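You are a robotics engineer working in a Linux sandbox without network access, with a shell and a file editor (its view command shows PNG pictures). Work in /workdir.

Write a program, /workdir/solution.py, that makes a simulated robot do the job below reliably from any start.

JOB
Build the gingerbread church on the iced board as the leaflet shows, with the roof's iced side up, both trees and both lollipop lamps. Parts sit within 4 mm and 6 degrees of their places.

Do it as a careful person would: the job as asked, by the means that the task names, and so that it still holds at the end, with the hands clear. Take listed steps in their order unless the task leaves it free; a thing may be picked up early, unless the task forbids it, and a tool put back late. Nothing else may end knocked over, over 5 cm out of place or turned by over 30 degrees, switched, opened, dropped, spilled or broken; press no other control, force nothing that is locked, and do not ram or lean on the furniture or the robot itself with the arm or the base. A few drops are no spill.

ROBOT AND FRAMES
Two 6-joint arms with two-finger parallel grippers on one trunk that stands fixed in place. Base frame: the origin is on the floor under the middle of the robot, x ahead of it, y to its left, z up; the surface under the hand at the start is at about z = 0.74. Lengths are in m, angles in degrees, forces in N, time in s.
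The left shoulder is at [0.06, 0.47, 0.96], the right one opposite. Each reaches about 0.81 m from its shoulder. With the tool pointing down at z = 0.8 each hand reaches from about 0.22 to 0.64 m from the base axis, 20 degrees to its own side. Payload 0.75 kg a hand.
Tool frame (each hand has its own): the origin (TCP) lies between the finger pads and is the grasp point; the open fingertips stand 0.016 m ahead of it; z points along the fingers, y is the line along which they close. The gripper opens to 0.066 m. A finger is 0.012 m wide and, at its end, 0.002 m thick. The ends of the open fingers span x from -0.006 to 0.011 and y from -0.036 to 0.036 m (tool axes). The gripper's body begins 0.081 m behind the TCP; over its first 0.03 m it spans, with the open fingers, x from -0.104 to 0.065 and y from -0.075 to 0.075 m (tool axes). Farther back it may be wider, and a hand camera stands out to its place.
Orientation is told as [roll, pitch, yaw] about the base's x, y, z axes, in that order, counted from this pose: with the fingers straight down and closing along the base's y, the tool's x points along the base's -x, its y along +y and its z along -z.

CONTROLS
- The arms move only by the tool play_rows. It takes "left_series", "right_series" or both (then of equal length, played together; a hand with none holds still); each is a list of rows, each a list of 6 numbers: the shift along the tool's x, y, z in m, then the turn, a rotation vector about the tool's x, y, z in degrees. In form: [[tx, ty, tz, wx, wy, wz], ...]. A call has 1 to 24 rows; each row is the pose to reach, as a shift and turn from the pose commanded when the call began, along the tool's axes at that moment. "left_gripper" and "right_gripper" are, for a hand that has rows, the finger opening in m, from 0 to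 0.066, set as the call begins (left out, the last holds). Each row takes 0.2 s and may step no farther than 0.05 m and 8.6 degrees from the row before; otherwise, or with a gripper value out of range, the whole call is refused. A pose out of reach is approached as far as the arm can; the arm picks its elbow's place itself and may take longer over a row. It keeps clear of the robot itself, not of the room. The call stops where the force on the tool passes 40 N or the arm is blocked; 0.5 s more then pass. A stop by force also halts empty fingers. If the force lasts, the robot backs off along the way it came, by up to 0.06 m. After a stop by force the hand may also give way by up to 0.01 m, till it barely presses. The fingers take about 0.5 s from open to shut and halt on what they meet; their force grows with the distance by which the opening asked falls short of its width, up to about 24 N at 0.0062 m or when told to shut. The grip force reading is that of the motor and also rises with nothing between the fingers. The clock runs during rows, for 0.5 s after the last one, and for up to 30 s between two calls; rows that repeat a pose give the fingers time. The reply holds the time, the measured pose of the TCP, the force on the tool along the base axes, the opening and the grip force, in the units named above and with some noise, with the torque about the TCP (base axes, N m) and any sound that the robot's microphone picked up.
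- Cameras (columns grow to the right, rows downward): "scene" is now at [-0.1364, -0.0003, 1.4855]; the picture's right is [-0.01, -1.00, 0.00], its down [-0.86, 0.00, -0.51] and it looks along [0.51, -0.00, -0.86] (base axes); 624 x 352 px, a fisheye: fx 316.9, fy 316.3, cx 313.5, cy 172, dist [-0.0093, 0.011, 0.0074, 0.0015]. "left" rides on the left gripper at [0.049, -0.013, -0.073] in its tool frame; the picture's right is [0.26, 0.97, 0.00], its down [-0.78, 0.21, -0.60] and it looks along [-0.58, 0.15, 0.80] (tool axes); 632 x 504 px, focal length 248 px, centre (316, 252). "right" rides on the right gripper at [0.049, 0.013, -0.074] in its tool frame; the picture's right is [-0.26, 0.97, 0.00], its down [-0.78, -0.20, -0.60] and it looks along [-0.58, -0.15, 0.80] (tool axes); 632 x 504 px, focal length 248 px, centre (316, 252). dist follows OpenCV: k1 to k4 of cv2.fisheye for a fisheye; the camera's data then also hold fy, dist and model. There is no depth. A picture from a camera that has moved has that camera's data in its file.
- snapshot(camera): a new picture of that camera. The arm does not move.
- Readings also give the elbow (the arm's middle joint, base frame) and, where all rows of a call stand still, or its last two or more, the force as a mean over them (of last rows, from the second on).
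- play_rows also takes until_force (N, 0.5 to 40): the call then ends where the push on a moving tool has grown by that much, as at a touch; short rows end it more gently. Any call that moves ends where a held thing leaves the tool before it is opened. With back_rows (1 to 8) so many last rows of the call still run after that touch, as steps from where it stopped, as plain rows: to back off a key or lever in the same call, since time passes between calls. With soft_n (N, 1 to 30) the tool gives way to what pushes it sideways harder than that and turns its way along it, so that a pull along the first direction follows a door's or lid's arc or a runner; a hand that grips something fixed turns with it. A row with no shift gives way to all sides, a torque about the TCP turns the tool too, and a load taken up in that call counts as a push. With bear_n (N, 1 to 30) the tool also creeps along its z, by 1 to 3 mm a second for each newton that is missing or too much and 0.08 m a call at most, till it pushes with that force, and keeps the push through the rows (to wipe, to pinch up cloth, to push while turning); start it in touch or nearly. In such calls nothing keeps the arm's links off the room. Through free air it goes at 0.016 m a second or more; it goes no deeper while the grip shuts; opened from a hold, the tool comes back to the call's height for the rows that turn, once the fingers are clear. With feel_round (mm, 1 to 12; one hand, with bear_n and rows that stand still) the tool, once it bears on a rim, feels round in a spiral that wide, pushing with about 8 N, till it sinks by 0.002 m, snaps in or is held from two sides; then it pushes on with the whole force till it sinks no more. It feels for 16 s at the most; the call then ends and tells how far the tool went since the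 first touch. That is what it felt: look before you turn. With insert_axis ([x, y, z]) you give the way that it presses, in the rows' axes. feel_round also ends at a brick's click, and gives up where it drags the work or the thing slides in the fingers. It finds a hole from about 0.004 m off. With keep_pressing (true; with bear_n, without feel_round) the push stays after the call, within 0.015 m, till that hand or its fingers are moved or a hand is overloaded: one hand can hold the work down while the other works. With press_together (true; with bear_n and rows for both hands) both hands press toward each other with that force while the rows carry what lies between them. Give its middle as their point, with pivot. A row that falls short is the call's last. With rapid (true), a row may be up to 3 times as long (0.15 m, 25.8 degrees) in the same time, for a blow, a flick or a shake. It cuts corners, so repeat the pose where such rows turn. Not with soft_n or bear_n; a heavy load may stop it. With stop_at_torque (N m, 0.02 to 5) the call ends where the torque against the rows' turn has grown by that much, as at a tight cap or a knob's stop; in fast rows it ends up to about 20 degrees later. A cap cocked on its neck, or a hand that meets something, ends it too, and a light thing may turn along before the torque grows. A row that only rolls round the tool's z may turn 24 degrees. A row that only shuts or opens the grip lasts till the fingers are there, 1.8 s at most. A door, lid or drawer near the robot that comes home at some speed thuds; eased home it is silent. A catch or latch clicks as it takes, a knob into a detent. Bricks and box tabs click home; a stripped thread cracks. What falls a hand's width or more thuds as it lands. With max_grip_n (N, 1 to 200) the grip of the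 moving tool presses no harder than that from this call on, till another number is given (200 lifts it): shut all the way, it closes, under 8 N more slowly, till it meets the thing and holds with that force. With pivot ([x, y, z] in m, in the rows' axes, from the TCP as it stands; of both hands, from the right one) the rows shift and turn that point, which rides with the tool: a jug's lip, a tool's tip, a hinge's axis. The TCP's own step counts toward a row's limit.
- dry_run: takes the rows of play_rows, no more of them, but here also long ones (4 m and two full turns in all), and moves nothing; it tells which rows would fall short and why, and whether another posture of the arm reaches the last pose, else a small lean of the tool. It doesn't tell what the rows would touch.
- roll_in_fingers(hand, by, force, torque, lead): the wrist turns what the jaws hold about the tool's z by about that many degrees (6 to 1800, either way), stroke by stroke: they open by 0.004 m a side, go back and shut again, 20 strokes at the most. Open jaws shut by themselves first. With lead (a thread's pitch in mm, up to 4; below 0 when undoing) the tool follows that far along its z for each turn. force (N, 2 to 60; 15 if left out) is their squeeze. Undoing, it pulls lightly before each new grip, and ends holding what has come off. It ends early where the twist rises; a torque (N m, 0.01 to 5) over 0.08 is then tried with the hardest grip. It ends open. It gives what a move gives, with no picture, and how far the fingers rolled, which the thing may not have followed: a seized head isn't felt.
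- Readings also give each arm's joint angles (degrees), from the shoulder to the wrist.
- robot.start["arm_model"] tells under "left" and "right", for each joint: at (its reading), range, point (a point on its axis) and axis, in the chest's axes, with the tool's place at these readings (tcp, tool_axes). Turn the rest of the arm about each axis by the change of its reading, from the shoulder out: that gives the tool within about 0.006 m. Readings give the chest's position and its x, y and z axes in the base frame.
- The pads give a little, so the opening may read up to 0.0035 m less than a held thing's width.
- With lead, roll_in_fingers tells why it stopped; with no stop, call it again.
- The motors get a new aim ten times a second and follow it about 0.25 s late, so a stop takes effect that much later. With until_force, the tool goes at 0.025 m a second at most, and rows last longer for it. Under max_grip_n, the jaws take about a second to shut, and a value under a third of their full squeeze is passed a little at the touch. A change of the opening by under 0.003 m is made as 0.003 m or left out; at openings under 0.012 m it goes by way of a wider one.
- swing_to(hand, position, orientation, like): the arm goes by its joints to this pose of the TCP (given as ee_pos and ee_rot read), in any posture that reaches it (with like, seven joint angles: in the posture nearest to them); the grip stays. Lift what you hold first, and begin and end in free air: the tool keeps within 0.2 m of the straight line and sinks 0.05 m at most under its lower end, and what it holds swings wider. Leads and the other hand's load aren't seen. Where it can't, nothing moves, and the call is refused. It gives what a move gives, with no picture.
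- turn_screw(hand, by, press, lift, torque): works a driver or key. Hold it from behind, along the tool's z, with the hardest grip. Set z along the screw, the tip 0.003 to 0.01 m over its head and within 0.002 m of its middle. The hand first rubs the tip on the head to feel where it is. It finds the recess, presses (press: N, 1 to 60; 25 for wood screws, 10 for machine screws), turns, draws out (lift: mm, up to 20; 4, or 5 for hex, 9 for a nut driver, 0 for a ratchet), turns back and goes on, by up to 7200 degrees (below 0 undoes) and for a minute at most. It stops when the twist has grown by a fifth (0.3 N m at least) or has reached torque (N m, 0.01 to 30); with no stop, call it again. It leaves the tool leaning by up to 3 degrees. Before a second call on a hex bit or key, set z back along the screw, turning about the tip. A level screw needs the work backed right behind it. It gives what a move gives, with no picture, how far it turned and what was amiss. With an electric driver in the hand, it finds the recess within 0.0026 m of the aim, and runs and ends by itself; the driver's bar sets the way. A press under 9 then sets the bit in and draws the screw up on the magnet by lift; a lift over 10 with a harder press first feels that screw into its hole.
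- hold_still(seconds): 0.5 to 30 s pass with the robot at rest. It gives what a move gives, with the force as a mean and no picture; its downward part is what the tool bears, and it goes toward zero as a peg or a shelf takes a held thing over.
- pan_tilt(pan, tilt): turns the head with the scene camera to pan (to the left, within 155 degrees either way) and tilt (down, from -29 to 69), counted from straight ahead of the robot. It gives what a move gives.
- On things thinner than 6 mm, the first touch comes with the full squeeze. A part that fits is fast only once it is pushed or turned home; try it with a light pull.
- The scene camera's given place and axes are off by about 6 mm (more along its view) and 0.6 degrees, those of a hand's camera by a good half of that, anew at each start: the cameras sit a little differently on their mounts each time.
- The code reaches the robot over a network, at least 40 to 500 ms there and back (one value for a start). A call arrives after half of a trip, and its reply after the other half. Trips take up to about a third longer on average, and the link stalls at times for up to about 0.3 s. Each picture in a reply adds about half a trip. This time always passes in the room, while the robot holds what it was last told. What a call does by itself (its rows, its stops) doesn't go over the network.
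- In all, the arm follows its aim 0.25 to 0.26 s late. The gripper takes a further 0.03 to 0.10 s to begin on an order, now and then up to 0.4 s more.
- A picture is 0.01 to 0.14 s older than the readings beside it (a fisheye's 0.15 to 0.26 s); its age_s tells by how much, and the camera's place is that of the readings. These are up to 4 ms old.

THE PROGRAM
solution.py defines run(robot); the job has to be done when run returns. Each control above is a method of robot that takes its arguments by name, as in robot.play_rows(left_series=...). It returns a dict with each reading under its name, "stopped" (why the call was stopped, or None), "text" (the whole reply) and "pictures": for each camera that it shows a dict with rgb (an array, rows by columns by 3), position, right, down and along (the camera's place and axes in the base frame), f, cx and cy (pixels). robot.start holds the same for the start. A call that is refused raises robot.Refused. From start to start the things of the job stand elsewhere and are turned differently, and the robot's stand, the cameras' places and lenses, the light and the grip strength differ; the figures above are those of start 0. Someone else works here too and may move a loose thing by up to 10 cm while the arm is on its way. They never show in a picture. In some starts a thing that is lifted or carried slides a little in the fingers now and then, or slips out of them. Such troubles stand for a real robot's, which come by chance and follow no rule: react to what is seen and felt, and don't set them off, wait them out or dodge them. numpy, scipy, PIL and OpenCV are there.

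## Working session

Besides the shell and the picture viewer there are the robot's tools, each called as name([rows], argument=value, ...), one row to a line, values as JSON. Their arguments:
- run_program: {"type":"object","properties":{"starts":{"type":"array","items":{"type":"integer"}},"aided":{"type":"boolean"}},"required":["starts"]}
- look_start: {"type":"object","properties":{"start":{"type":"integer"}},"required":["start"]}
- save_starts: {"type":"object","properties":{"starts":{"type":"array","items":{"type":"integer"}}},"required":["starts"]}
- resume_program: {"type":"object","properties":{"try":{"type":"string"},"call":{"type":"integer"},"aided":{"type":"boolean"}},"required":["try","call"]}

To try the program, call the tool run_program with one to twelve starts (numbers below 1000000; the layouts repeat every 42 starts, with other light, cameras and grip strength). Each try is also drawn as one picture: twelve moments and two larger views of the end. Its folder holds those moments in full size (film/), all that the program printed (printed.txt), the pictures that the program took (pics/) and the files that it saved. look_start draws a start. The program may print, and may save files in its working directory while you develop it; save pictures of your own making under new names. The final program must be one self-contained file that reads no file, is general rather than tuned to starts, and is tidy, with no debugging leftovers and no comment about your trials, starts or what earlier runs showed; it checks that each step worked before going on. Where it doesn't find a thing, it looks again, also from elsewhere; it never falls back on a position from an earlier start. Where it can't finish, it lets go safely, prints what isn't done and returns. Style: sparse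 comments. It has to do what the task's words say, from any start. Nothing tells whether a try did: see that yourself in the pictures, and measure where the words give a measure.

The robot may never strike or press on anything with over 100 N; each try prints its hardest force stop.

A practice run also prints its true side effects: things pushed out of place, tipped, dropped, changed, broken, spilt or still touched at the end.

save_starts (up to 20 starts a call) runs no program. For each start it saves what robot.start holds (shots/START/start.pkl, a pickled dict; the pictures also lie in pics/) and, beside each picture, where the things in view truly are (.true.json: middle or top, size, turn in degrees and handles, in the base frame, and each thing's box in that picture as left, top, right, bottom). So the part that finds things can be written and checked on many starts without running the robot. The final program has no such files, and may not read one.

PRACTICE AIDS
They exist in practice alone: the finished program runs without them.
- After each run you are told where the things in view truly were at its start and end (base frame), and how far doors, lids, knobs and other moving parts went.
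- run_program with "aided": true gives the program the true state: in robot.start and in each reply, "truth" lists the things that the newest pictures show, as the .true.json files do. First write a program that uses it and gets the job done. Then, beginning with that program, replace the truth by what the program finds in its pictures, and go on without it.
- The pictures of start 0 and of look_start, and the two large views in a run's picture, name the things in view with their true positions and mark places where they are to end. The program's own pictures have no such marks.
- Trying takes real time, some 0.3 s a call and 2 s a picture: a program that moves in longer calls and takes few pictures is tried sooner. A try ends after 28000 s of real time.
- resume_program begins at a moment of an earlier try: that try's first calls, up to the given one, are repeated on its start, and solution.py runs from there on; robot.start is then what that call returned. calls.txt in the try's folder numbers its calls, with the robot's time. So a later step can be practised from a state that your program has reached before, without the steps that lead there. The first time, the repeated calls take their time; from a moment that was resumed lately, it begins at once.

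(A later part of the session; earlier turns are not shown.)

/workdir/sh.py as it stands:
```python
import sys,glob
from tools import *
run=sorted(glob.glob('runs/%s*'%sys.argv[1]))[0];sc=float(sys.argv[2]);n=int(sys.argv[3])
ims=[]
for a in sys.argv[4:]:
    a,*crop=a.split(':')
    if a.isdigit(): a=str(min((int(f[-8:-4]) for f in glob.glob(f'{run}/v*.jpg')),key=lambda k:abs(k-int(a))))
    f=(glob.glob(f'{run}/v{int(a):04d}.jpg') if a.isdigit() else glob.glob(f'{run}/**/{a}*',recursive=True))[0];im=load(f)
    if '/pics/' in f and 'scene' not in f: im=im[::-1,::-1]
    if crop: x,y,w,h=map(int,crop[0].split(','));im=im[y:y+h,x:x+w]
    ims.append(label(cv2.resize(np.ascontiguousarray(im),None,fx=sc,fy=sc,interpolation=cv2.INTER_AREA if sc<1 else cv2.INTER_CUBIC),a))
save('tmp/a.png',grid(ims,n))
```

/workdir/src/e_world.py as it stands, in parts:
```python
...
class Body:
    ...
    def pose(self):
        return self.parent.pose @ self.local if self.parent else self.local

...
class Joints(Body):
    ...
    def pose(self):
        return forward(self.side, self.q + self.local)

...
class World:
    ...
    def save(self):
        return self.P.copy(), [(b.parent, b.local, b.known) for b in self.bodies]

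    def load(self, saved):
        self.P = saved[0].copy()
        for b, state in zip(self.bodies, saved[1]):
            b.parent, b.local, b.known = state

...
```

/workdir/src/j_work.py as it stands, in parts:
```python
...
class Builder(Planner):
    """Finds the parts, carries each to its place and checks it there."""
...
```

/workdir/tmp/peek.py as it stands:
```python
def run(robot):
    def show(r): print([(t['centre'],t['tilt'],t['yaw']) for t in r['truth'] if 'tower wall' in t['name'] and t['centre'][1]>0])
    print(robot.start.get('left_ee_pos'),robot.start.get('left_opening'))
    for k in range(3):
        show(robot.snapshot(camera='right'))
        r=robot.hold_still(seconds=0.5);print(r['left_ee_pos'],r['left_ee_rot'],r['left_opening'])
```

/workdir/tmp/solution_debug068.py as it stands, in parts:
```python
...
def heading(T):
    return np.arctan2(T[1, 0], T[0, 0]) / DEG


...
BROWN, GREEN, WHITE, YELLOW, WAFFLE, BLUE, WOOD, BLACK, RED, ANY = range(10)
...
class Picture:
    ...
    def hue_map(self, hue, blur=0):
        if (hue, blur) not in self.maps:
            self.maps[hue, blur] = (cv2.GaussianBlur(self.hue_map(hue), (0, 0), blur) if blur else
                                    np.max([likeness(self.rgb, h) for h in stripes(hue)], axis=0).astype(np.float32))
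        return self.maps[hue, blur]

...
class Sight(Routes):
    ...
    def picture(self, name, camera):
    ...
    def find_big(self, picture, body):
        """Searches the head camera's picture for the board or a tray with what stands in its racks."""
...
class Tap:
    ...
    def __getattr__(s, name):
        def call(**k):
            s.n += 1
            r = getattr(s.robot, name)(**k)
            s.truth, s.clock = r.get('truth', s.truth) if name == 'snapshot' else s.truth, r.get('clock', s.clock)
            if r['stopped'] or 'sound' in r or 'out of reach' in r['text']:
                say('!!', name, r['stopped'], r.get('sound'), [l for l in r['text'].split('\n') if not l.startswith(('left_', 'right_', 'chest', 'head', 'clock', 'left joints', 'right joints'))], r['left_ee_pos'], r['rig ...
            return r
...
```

View /workdir/tmp/b.png

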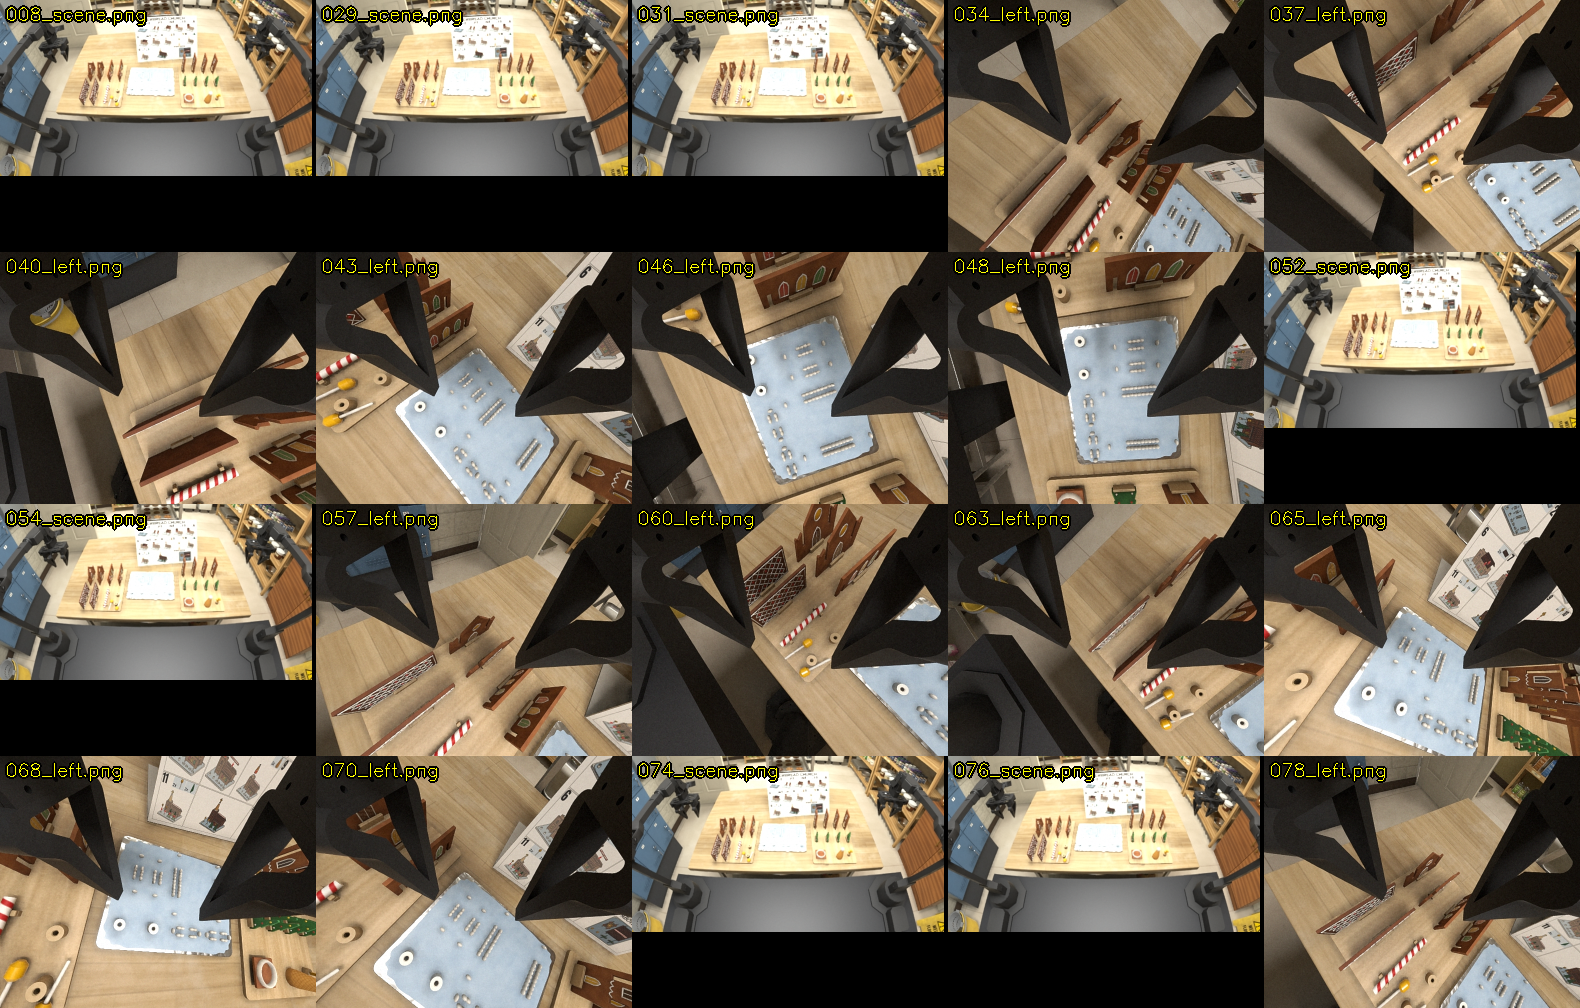

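View /workdir/runs/076_start252/film.png

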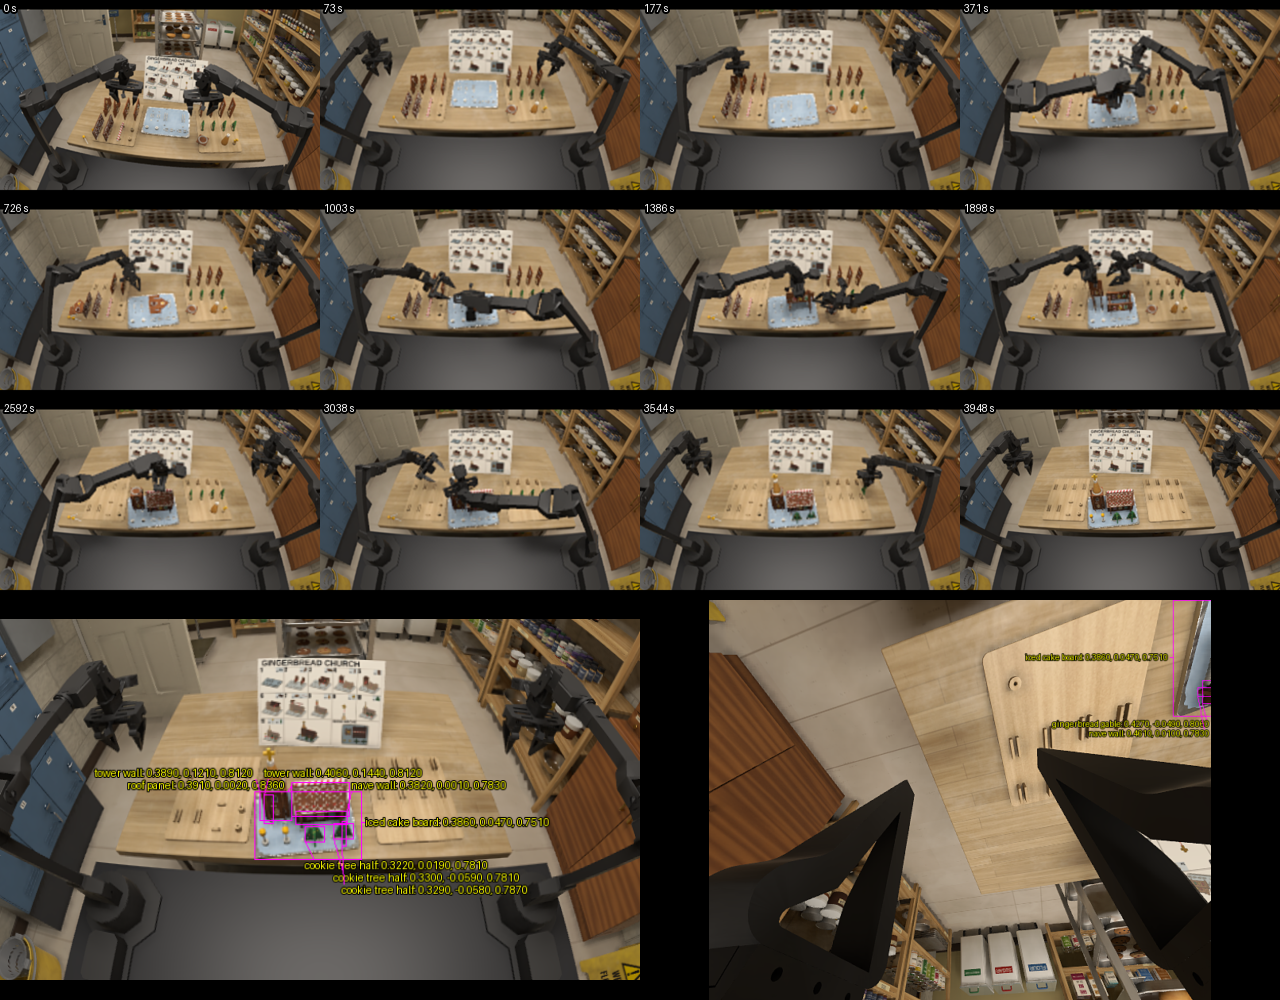

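```bash
cd /workdir; python3 sh.py 076_start263 0.5 5 581_left.png 583_right.png 587_right.png 591_left.png 594_right.png 598_right.png 600_right.png 606_right.png 611_right.png 612_left.png 619_right.png 623_right.png 629_right.png 640_right.png 646_right.png 657_right.png 680_right.png 690_right.png 702_right.png 724_right.png; cat rp.py; cat src/c_edges.py; grep -n -i "cane" src/b_shapes.py src/a_base.py; diff bak/src_068/b_shapes.py src/b_shapes.py; diff bak/src_068/j_work.py src/j_work.py
```

```text
"""Offline access to a run's pictures with the world of a checkpoint."""
from dev import *
import json
class Still:
    class Refused(Exception): pass
def builder(run,n):
    st=pickle.load(open(f'runs/{run}/state{n:04d}.pkl','rb'));R=Still()
    R.start={**st['start'],'pictures':{c:{**p,'rgb':np.zeros(p['rgb'],np.uint8)} for c,p in st['start']['pictures'].items()}}
    B=Builder(R);W=B.world;W.P=st['P'].copy()
    for b,(parent,local,known) in zip(W.bodies,st['bodies']): b.parent,b.local,b.known=None if parent is None else W.bodies[parent],local,known
    for g,k in zip(B.goals,st['parts']): g.part=None if k is None else W.bodies[k]
    for h,(values,held,q) in zip(B.hands,st['hands']):
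        vars(h).update({k:v for k,v in values.items() if np.shape(v)==np.shape(getattr(h,k))});h.held,h.joints.q=None if held is None else W.bodies[held],q
    vars(B).update(st['own']);B.run=run
    calls=[l.split() for l in open(f'runs/{run}/calls.txt')];ids=[int(c[0]) for c in calls if 'snapshot' in c[-1]]
    B.files=dict(zip(ids,[f for f in sorted(glob.glob(f'runs/{run}/pics/*.json'),key=lambda f:int(os.path.basename(f).split('_')[0])) if '/000_' not in f and 'true' not in f]))
    B.moves=pickle.load(open(f'runs/{run}/moves.pkl','rb'))
    return B
def shot(B,n):
    f=B.files[n];d=json.load(open(f));d['rgb']=load(f[:-4]+'png');side=f[:-5].split('_')[-1];hand=B.hands[SIDES.index(side)]
    for m in B.moves:
        if m[0]<=n: B.hands[SIDES.index(m[1])].joints.q=m[5]
    B.robot.snapshot=lambda camera:{'pictures':{camera:d}}
    return hand


# ---------------------------------------------------------------- edges in a picture

# Per hue: log(red/green) and log(blue/green), their spreads, and the correlation between them.
CHROMA = np.array([[0.53, -0.42, 0.10, 0.17, -0.6], [-0.40, -0.62, 0.18, 0.17, 0.0], [0.055, -0.095, 0.04, 0.055, -0.7],
                   [0.31, -1.65, 0.08, 0.45, -0.3], [0.42, -0.80, 0.055, 0.13, -0.6], [-0.06, 0.03, 0.03, 0.04, -0.6],
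                   [0.21, -0.36, 0.045, 0.09, -0.8], [0.12, -0.16, 0.15, 0.15, 0.0], [1.00, -0.12, 0.30, 0.15, 0.0],
                   [0.00, 0.00, 9.00, 9.00, 0.0]], np.float32)
WOOD_RGB = np.array([172.0, 142, 102.5])


def likeness(rgb, hue):
    """How well colours match a hue, from 0 to 1."""
    L = np.log(rgb + 6)
    c = CHROMA[hue]
    u, v = (L[..., 0] - L[..., 1] - c[..., 0]) / c[..., 2], (L[..., 2] - L[..., 1] - c[..., 1]) / c[..., 3]
    miss = (u * u - 2 * c[..., 4] * u * v + v * v) / (1 - c[..., 4] ** 2)
    top = np.maximum(np.maximum(rgb[..., 0], rgb[..., 1]), rgb[..., 2])
    return np.where(hue == BLACK, np.clip((95 - top) / 35, 0, 1), np.clip((top - 18) / 25, 0, 1)) / (1 + (miss / 5) ** 2)


def stripes(hue):
    return [hue, np.where(hue == RED, WHITE, hue)] if np.any(hue == RED) else [hue]


class Picture:
    """A colour-balanced pinhole picture; a fisheye's is straightened."""

    def __init__(self, data, gains):
        rgb = data['rgb'].astype(np.float32) * gains.astype(np.float32)
        self.f, self.centre = data['f'], np.array([data['cx'], data['cy']]) - 0.5
        if data.get('model') == 'fisheye':
            lens = np.array([[self.f, 0, self.centre[0]], [0, data['fy'], self.centre[1]], [0, 0, 1]])
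            self.f, self.centre = 380.0, np.array([480.0, 240.0])
            flat = np.array([[self.f, 0, self.centre[0]], [0, self.f, self.centre[1]], [0, 0, 1]])
            maps = cv2.fisheye.initUndistortRectifyMap(lens, np.array(data['dist']), np.eye(3), flat, (960, 480), cv2.CV_32F)
            rgb = cv2.remap(rgb, *maps, cv2.INTER_LINEAR)
        self.rgb = cv2.GaussianBlur(rgb, (0, 0), 0.7)
        self.size = np.array(self.rgb.shape[1::-1])
        self.maps = {}

    def balance(self, camera):
        """The gains that give the table top its usual colour."""
        top = np.stack(np.meshgrid(np.arange(0.3, 0.65, 0.006), np.arange(-0.45, 0.55, 0.006), [TABLE]), -1)
        pixels = self.pixels(camera, top.reshape(-1, 3))
        L = np.log(self.colours(pixels[:, None])[self.shows(pixels), 0] + 6)
        L, wood = L[L.max(1) > 4.4], np.log(WOOD_RGB + 6)
        found = wood
        for radius in (0.2, 0.12, 0.08, 0.06):
            off = L - found
            near = np.hypot(1.5 * (off[:, 0] - off[:, 1]), off[:, 2] - off[:, 1]) < radius
            if near.sum() < 200:
                return np.ones(3)
            found = np.median(L[near] - L[near, 1:2], axis=0) + np.median(L[near, 1])
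        return WOOD_RGB / (np.exp(found) - 6)

    def pixels(self, camera, X):
        Y = apply(inv(camera), X)
        return Y[..., :2] / np.maximum(Y[..., 2:], 1e-3) * self.f + self.centre

    def rays(self, camera, pixels):
        return unit(np.insert((pixels - self.centre) / self.f, 2, 1, axis=-1)) @ camera[:3, :3].T

    def shows(self, pixels, border=5):
        return ((pixels > border) & (pixels < self.size - border)).all(-1)

    def colours(self, pixels):
        return cv2.remap(self.rgb, pixels.astype(np.float32), None, cv2.INTER_LINEAR, borderMode=cv2.BORDER_REPLICATE)

    def hue_map(self, hue, blur=0):
        if (hue, blur) not in self.maps:
            self.maps[hue, blur] = (cv2.GaussianBlur(self.hue_map(hue), (0, 0), blur) if blur else
                                    np.max([likeness(self.rgb, h) for h in stripes(hue)], axis=0).astype(np.float32))
        return self.maps[hue, blur]

    def hue_at(self, pixels, hues, blur):
        """Likeness to the hues (one per column) at the pixels."""
        result = np.zeros(pixels.shape[:2], np.float32)
        for hue in set(hues.tolist()):
            at = np.ascontiguousarray(pixels[:, hues == hue], np.float32)
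            result[:, hues == hue] = cv2.remap(self.hue_map(hue, blur), at, None, cv2.INTER_LINEAR)
        return result

    def sweep(self, camera, points, hues, T, spans, steps, blur):
        """Slides and turns coloured points over a level grid (x, y, yaw) around the pose T; returns the best fit."""
        x, y, yaws = (np.arange(-(span // step), span // step + 1) * step for span, step in zip(spans, steps))
        slides = np.stack(np.meshgrid(x, y, [0]), -1).reshape(-1, 3) * MM
        best = -1, T
        for yaw in yaws:
            turned = pose((turn('z', yaw) @ T)[:3, :3], T[:3, 3])
            scores = self.hue_at(self.pixels(camera, apply(turned, points) + slides[:, None]), hues, blur).mean(1)
            if scores.max() > best[0]:
                best = scores.max(), moved(turned, slides[scores.argmax()])
        return best


class Outline:
    """The edge samples of one placed shape that a camera should see, with the hues expected beside them."""

    def __init__(self, shape, T, picture, camera, scenery):
        eye, R = apply(inv(T), camera[:3, 3]), T[:3, :3]
        sight = unit(shape.points - eye)
        f1, f2 = dot(shape.n1, sight), dot(shape.n2, sight)
        sharp, piping = shape.kind != SMOOTH, shape.kind == PIPING
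        crease = sharp & (np.maximum(f1, f2) < -0.02)
        k = np.nonzero(np.where(sharp, np.minimum(f1, f2) < -0.35 * piping, np.abs(f1) < 0.131))[0]
        sight, sharp, crease, bulge = sight[k], sharp[k, None], crease[k], unit(shape.n1[k] + shape.n2[k])
        across = np.where(sharp, np.cross(shape.along[k], sight), bulge - sight * f1[k, None])
        facing = norm(across) > 0.2
        across = unit(across) * np.where(dot(across, bulge) < 0, -1, 1)[:, None]
        X = apply(T, shape.points[k] + shape.bevel[k, None] * np.where(crease[:, None], bulge, across))
        across = across @ R.T
        pixels = picture.pixels(camera, X)
        normal = across @ camera[:3, :2]
        scale = picture.f / np.maximum((X - camera[:3, 3]) @ camera[:3, 2], 1e-3) / norm(normal)
        normal = unit(normal)
        ok = np.nonzero(facing & picture.shows(pixels))[0]
        cell = np.c_[pixels[ok] / 2.5, normal[ok] * 1.2].round().astype(int) @ [1, 300, 90000, 450000]
        ok = ok[np.unique(cell, return_index=True)[1]]
        self.in_view = len(ok)
        offsets = np.array([0, -2.2, 2.2, -4, 4])[:, None, None]
        depth, solid = scenery.cast(picture.rays(camera, pixels[ok] + offsets * normal[ok]).reshape(-1, 3))
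        depth, hues = depth.reshape(5, -1) - norm(X[ok] - camera[:3, 3]), scenery.hue[solid].reshape(5, -1)
        owner = scenery.owner[solid].reshape(5, -1)
        hidden = (depth < -1.5 * MM) & (owner != scenery.owner_of(shape, T))
        clear = (depth[0] > -1.5 * MM) & ~hidden[:3].any(0) & ~(hidden & (hues == BLACK)).any(0)
        clear &= ~crease[ok] | (hues[1] == hues[2])
        ok = ok[clear]
        self.index, self.X, self.across, self.scale = k[ok], X[ok], across[ok], scale[ok]
        self.pixels, self.normal, self.crease = pixels[ok], normal[ok], crease[ok]
        self.hue, self.piping = shape.hue[self.index], piping[self.index]
        self.behind = np.where(self.crease, self.hue, hues[2, clear])
        self.faint = (self.behind == self.hue) & ~self.piping
        self.jacobian = np.c_[np.cross(self.X, self.across), self.across] * self.scale[:, None]
        # Samples on one straight edge share their error, so they count for less.
        off_line = np.abs(self.normal @ self.pixels.T - dot(self.normal, self.pixels)[:, None])
        alike = ((self.normal @ self.normal.T > 0.97) & (off_line < 1.2)).sum(1)
        self.trust = np.where(self.crease, 0.3 + 0.3 * self.piping, 1) / (1 + 0.12 * alike)

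    def search(self, picture, span):
        """Finds colour steps (or pale lines) along each normal: their offsets in pixels and how well they fit."""
        steps = np.arange(-span - 2, span + 3)
        C = picture.colours(self.pixels[:, None] + steps[:, None] * self.normal[:, None])
        piping, blue = self.piping[:, None], C[..., 2]
        signal = np.where(piping, blue[:, 1:-1], norm(C[:, 2:] - C[:, :-2]))
        before, peak, after = signal[:, :-2], signal[:, 1:-1], signal[:, 2:]
        self.offsets = steps[2:-2] + np.clip(0.5 * (before - after) / np.minimum(before - 2 * peak + after, -1e-6), -0.5, 0.5)
        contrast = np.maximum(peak - 4 - piping * np.maximum(blue[:, :-4], blue[:, 4:]), 0) / (norm(C[:, 2:-2]) + 30)
        like = np.array([likeness(C, hue[:, None]) for hue in stripes(self.hue)])
        inside, outside, distinct = like[..., :-4], like[..., 4:], (self.behind != self.hue)[:, None]
        fit = np.max((0.03 + inside) * np.where(distinct, 1.05 - outside, 0.05 + 0.5 * outside), axis=0)
        black = likeness(C, BLACK)
        fit = np.where(piping, 0.7, fit * (1.02 - black[:, 4:] * (self.behind != BLACK)[:, None]))
        dark = np.maximum(np.clip((48 - C[:, span].max(1)) / 15, 0, 1), black[:, span + 4] * (self.behind != BLACK))
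        self.plausible = np.maximum(dark, self.faint * np.maximum(inside[0, :, span], black[:, span]))
        self.scores = ((peak > before) & (peak >= after)) * contrast / (contrast + 0.06) * fit

    def match(self, predicted, sigma):
        """Soft assignment: the offset each sample should move by, and its weight."""
        W = self.scores * np.exp(-0.5 * ((self.offsets - predicted[:, None]) / np.reshape(sigma, (-1, 1))) ** 2)
        total = W.sum(1) + 1e-9
        return (W * self.offsets).sum(1) / total, total / (total + 0.12)

    def quality(self):
        """How much of the outline was found, from 0 to 1; an edge in the dark or before its own hue need not show."""
        return np.average(np.maximum(self.weight, 0.5 * self.plausible), weights=np.where(self.faint, 0.25, 1))
src/b_shapes.py:77:    'candy cane': Shape().lathe([(5.9, -65), (5.9, 65)], RED).done(),  # No end edges: stripes would be taken for them.
77c77
<     'candy cane': Shape().lathe([(0, -65), (5.9, -65), (5.9, 65), (0, 65)], RED).done(),
---
>     'candy cane': Shape().lathe([(5.9, -65), (5.9, 65)], RED).done(),  # No end edges: stripes would be taken for them.
82a83
>         on_ridge = placed and body.kind == 'candy cane'
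84c85
<         for _ in range(views):
---
>         for _ in range(5 if on_ridge else views):
86c87,89
<             if self.watch(hand, body.middle, [body] + [self.board] * placed, error, suspects=[body]) and body.seen > 20:
---
>             picture = self.watch(hand, body.middle, [body] + [self.board] * placed, error, suspects=[body],
>                                  elevations=(65, 88) if on_ridge else (8, 70))
>             if picture and body.seen > 20:
157c160
<                 stages = [self.picking(part, *grasps(part.kind), 40, obstacles)
---
>                 stages = [self.picking(part, *grasps(part.kind, True), 40, obstacles)
208c211
<         G, widths, costs = grasps(part.kind)
---
>         G, widths, costs = grasps(part.kind, part.parent is not self.board)
397c400
<         world.attach(part, self.board, self.board.pose @ shift(*drift) @ goal.target(), spread(goal.play, 0.8))
---
>         world.attach(part, self.board, self.board.pose @ shift(*drift) @ goal.target(), spread(goal.play, goal.slide))
407c410
<         if min(fits, default=0) < World.GOOD - 0.05:
---
>         if min(fits, default=0) < World.GOOD - 0.05 or part.kind == 'candy cane':
437c440
<             self.world.loosen(goal.part, spread(goal.play, 0.5))
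---
>             self.world.loosen(goal.part, spread(goal.play, 0.6 * goal.slide))
```

View /workdir/tmp/a.png

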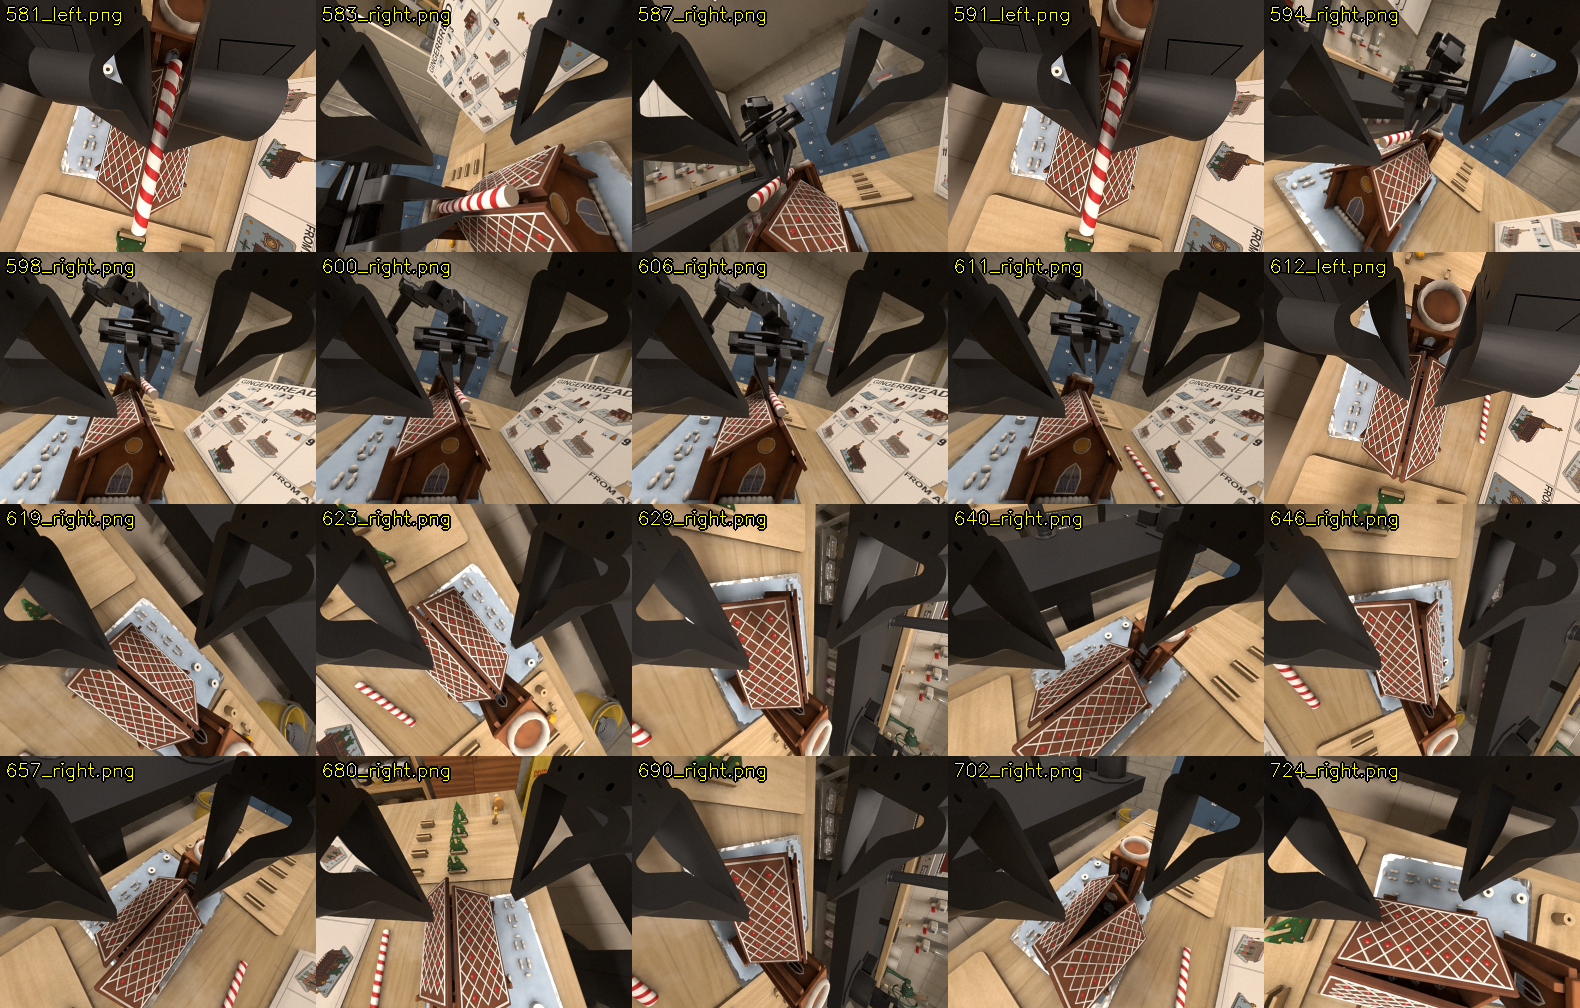

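```bash
cd /workdir; python3 sh.py 076_start263 2.2 3 600_right.png:170,200,200,200 606_right.png:170,200,200,200 611_right.png:170,200,200,200 ; cp tmp/a.png tmp/b.png; python3 sh.py 076_start257 1.7 3 536_right.png:160,240,260,260 539_right.png:160,240,260,260 545_right.png:160,240,260,260; python3 - <<'E'
import cv2,numpy as np
a,b=cv2.imread('/workdir/tmp/a.png'),cv2.imread('/workdir/tmp/b.png');w=min(a.shape[1],b.shape[1]);cv2.imwrite('/workdir/tmp/a.png',np.r_[b[:,:w],a[:,:w]])
E
sed -n 1,110p src/b_shapes.py | grep -n "def lathe" -A22; grep -h "cane" runs/068_start*/log.txt | grep "placed\|final" | cut -c16-150
```

```text
 placed 11 candy cane [ -0.6  -0.5  -0.7 mm  -0.4  -0.0  -0.0 deg] true-est -
 final 11 candy cane [ -0.4  -0.2  -0.3 mm  -0.2   0.1   0.3 deg] miss 0.14
 placed 11 candy cane [ -0.6   0.2   1.2 mm  -0.3  -0.3   0.0 deg] true-est -
 final 11 candy cane [ -0.5   0.3   1.9 mm  -0.2  -0.0   0.1 deg] miss 0.49
 placed 11 candy cane [ -0.3  -0.3   0.5 mm  -0.2  -0.1   0.0 deg] true-est -
 final 11 candy cane [  0.1  -0.5   0.4 mm  -0.0  -0.8  -0.1 deg] miss 0.16
 placed 11 candy cane [  0.3  -0.3   0.5 mm  -0.6  -0.2  -0.0 deg] true-est -
 final 11 candy cane [ -0.0  -0.1   0.9 mm  -0.4  -0.1  -0.0 deg] miss 0.23
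 placed 11 candy cane [  0.5  -1.1   2.1 mm  -0.2  -1.8   0.0 deg] true-est -
 final 11 candy cane [ -0.5  -0.9  -0.8 mm  -0.1   0.3   0.0 deg] miss 0.33
 placed 11 candy cane [  0.4  -0.8   0.5 mm  -0.3  -0.8  -0.0 deg] true-est -
 final 11 candy cane [ -0.7  -0.8   0.8 mm  -0.3  -0.0  -0.1 deg] miss 0.33
 placed 11 candy cane [ -0.9  -0.6  -1.1 mm  -0.2   0.0   0.0 deg] true-est -
 final 11 candy cane [ -0.6  -0.4  -0.9 mm  -0.0   0.1   0.3 deg] miss 0.28
 placed 11 candy cane [ -0.2   0.1   1.4 mm  -0.0   0.1   0.0 deg] true-est -
 final 11 candy cane [ -0.4  -0.0   2.2 mm   0.1  -0.1  -0.2 deg] miss 0.57
 placed 11 candy cane [ -0.8   0.1   0.6 mm  -0.2  -0.1  -0.0 deg] true-est -
 final 11 candy cane [ -0.5   0.4   1.1 mm  -0.1  -0.1  -0.3 deg] miss 0.33
 placed 11 candy cane [ -0.5  -0.2   2.0 mm  -0.1  -0.6   0.0 deg] true-est -
 final 11 candy cane [ -0.2  -0.0   0.1 mm   0.4  -0.4   0.0 deg] miss 0.09
 placed 11 candy cane [ -0.8  -0.1   1.1 mm  -0.3  -0.5  -0.0 deg] true-est -
 final 11 candy cane [ -0.6  -0.2   1.6 mm  -0.3   0.0  -0.1 deg] miss 0.43
 placed 11 candy cane [ -1.1  -0.5   2.7 mm  -0.1  -0.8   0.0 deg] true-est -
 final 11 candy cane [ -0.4   0.2  -1.4 mm   0.3  -0.1  -0.1 deg] miss 0.36
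```

View /workdir/tmp/a.png

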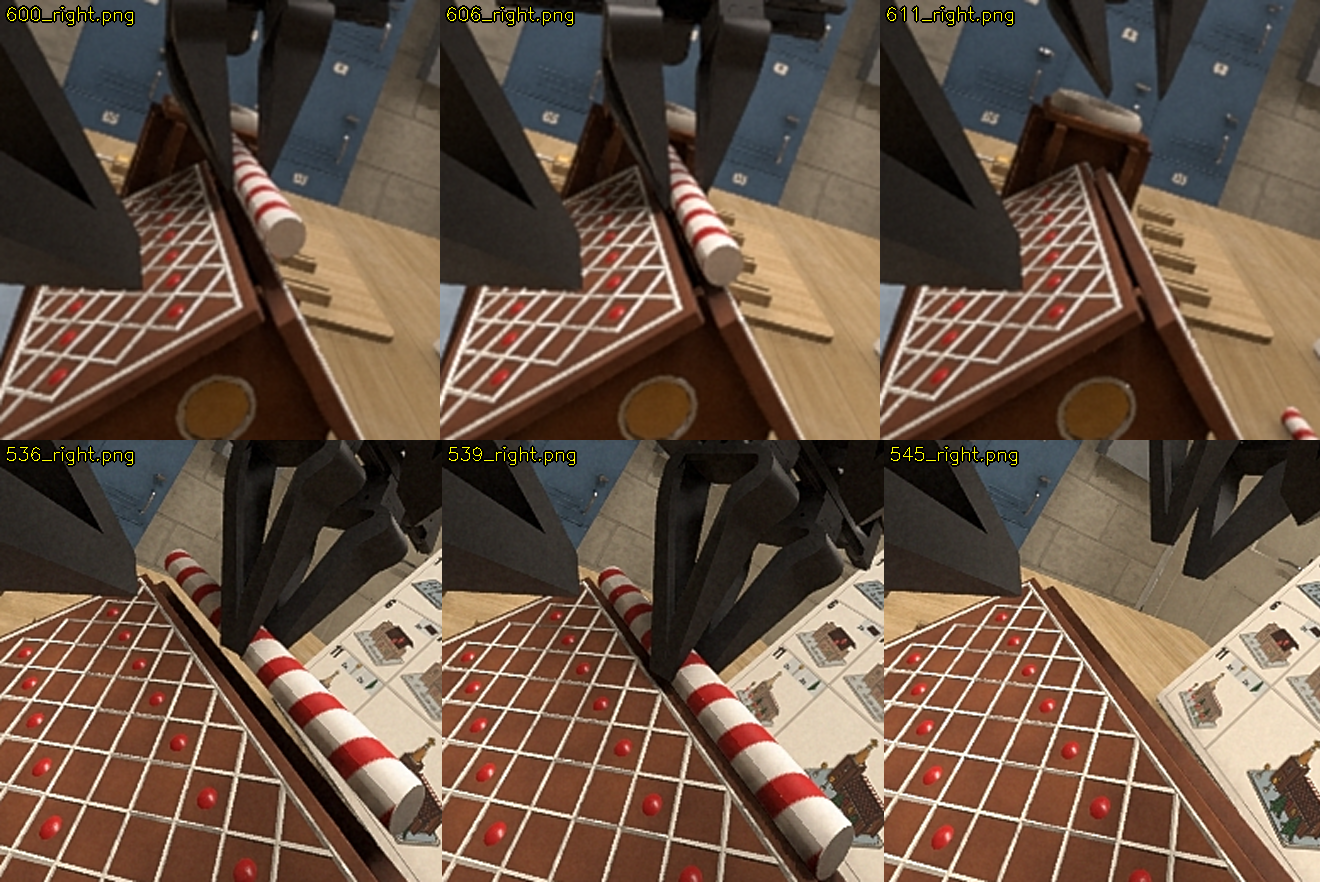

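```bash
cd /workdir; python3 sh.py 076_start252 0.5 5 046_right.png 053_left.png 064_left.png 070_left.png 080_left.png 083_right.png 085_right.png 092_right.png 098_right.png 099_left.png 105_left.png 116_right.png 118_right.png 121_right.png 126_right.png 135_right.png 137_right.png 140_right.png 144_right.png 151_right.png; cat dev.py; cat > tmp/t260.py <<'E'
from dev import *
import json,sys
class Still:
    class Refused(Exception): pass
def data(f):
    d=json.load(open(f));d['rgb']=load(f[:-4]+'png');return d
run='runs/076_start260/pics/'
R=Still();R.start={'pictures':{c:data(run+'000_%s.json'%c) for c in('left','right','scene')},'left_ee_pos':[.37,.19,1],'left_ee_rot':[0,0,0],'right_ee_pos':[.34,-.08,1.03],'right_ee_rot':[0,0,0]}
B=Builder(R)
for n in ('004','006','008','029','031','052','054','074','076','111','113'):
    d=data(run+n+'_scene.json');R.snapshot=lambda camera:{'pictures':{camera:d}}
    p=B.picture('scene',B.head)
    for b in (B.board,):
        ok=B.find_big(p,b);print(n,B.gains,ok,b.pose[:3,3],heading(b.pose))
print(p.rgb[300:330,470:500].mean((0,1)))
save('tmp/b.png',np.clip(np.concatenate([p.rgb,np.repeat(p.hue_map(BLUE)[...,None],3,2)*255,np.repeat(p.hue_map(WHITE)[...,None],3,2)*255])[:,280:700],0,255).astype(np.uint8))
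E
PYTHONPATH=.:$PYTHONPATH python3 tmp/t260.py
```

```text
import sys,pickle,time,glob,os
os.environ['OMP_NUM_THREADS']='1'
for f in sorted(glob.glob('/workdir/src/*.py')): exec(compile(open(f).read(),f,'exec'))
from tools import snaps,save,grid,label,log,start,truth,load
np.set_printoptions(suppress=True,linewidth=200,precision=2)
def draw(pic,found,scale=1,flip=True):
    im=cv2.resize(np.clip(pic.rgb,0,255).astype(np.uint8),None,fx=scale,fy=scale,interpolation=cv2.INTER_CUBIC)
    for o in found.values():
        for p,ww in zip(o.pixels,getattr(o,'weight',np.ones(len(o.pixels)))): cv2.circle(im,tuple((((p+.5)*scale-.5)*16).round().astype(int)),int(6*scale),(0,255,255) if ww>.4 else (255,0,255),-1,cv2.LINE_AA,4)
    return np.ascontiguousarray(im[::-1,::-1]) if flip else im
def true_layout(s):
    t=truth(s);g=lambda n:[x for x in t if x['name']==n]
    nv=sorted(g('nave wall'),key=lambda x:x['centre'][1])[0];tw=sorted(g('tower wall'),key=lambda x:-x['centre'][1]);b=g('iced cake board')[0]
    d=np.array(tw[0]['centre'])-tw[3]['centre'];yaw=np.arctan2(-d[0],d[1])/DEG
    P=lambda c,y:shift(c[0]*1e3,c[1]*1e3,748)@turn('z',y)
    return {'left tray':P(nv['centre'],nv['yaw']),'right tray':P(tw[0]['centre'],yaw),'board':shift(z=2)@P(b['centre'],b['yaw'])}
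004 {'scene': array([0.71, 0.67, 0.65])} True [0.49 0.04 0.75] 89.0
006 {'scene': array([0.71, 0.67, 0.65])} True [0.5  0.03 0.75] 87.0
008 {'scene': array([0.71, 0.67, 0.65])} True [0.49 0.04 0.75] 88.0
029 {'scene': array([0.71, 0.67, 0.65])} True [0.5  0.04 0.75] 87.0
031 {'scene': array([0.71, 0.67, 0.65])} True [0.5  0.04 0.75] 87.0
052 {'scene': array([0.71, 0.67, 0.65])} True [0.5  0.03 0.75] 87.0
054 {'scene': array([0.71, 0.67, 0.65])} True [0.49 0.04 0.75] 89.0
074 {'scene': array([0.71, 0.67, 0.65])} True [0.5  0.03 0.75] 87.0
076 {'scene': array([0.71, 0.67, 0.65])} True [0.5  0.04 0.75] 87.0
111 {'scene': array([0.71, 0.67, 0.65])} True [0.5  0.03 0.75] 87.0
113 {'scene': array([0.71, 0.67, 0.65])} True [0.5  0.03 0.75] 87.0
[100.54  89.82  66.69]
```

View /workdir/tmp/a.png

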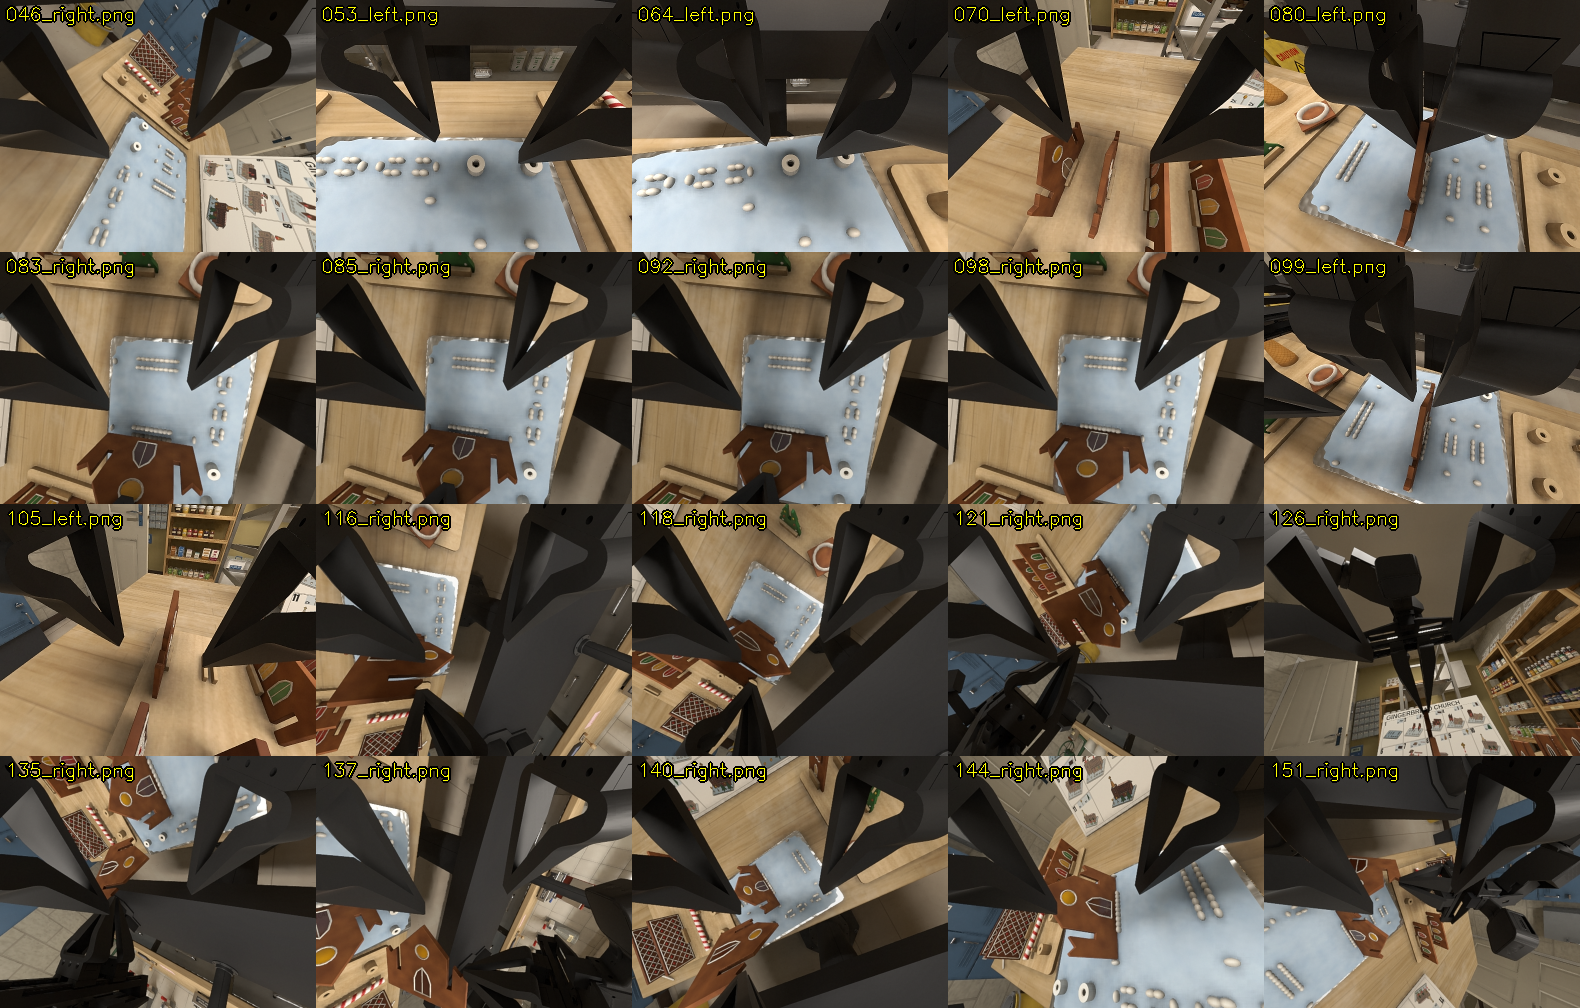

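```bash
cd /workdir; python3 sh.py 076_start252 0.5 5 713_right.png 724_right.png 738_left.png 754_right.png 767_left.png 786_right.png 801_left.png 812_left.png 821_right.png 833_left.png 857_right.png 869_left.png 888_right.png 909_left.png 928_left.png 948_left.png 969_left.png 981_left.png 1000_left.png 1020_left.png 1041_left.png 1059_right.png 1331_right.png 1365_left.png 1367_left.png; grep -n "Body(" src/*.py | grep -v "^src/e_world.py.*class"; grep -n "def lathe" -A20 src/*.py | cut -c1-170
```

```text
src/f_hand.py:17:        self.tool = Body(world, 'tool', self.joints, EYE, self.RESIDUAL)
src/f_hand.py:19:        self.camera = Body(world, 'camera', self.tool, self.mount, spread(0.5, (3, 3, 5)))
src/h_sight.py:46:        self.neck = Body(world, 'neck', None, EYE, spread(0, 0))
src/h_sight.py:47:        self.head = Body(world, 'camera', self.neck, EYE, spread(0.6, (5, 5, 9)))
src/h_sight.py:48:        self.board, *self.trays = (Body(world, kind, None, EYE, spread(0, 0)) for kind in ('board', *RACKS))
src/h_sight.py:49:        self.parts = [Body(world, kind, tray, T, spread((0.5, 0.2, 5 if kind == 'cross' else 0.4), (0.7, 0.3, 0.3)))
src/h_sight.py:51:        self.parts += [Body(world, kind, None, EYE, spread(0, 0)) for kind in LOOSE]
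src/a_base.py:171:    def lathe(self, profile, hue, at=EYE, step=2.0, solid=True):
src/a_base.py-172-        """Points (radius, z), from the bottom outward and up, spun about z."""
src/a_base.py-173-        P = np.array(profile, float)
src/a_base.py-174-        d = np.diff(P, axis=0)
src/a_base.py-175-        out = unit(np.c_[d[:, 1], -d[:, 0]])
src/a_base.py-176-
src/a_base.py-177-        def spun(r, z, count):
src/a_base.py-178-            a = np.arange(count) * 2 * np.pi / count
src/a_base.py-179-            return np.c_[r * np.cos(a), r * np.sin(a), np.full(count, z)]
src/a_base.py-180-
src/a_base.py-181-        for k in range(len(d)):
src/a_base.py-182-            if abs(out[k, 0]) > 0.1:
src/a_base.py-183-                count = max(1, int(norm(d[k]) / step + 0.03))
src/a_base.py-184-                for t in (np.arange(count) + 0.5) / count:
src/a_base.py-185-                    n = spun(*out[k], 24)
src/a_base.py-186-                    self.add_samples(spun(*(P[k] + t * d[k]), 24), n, n, n, hue, SMOOTH, at)
src/a_base.py-187-            if solid and d[k, 1] > 0:
src/a_base.py-188-                corners = np.r_[spun(*P[k], 12), spun(*P[k + 1], 12)]
src/a_base.py-189-                self.add_solid(np.r_[spun(*out[k], 24)[1::2], [(0, 0, 1), (0, 0, -1)]], corners, hue, at)
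src/a_base.py-190-            if k and out[k - 1, 0] * out[k, 1] - out[k - 1, 1] * out[k, 0] > 0.45:
src/a_base.py-191-                count = max(12, int(2 * np.pi * P[k, 0] / step))
```

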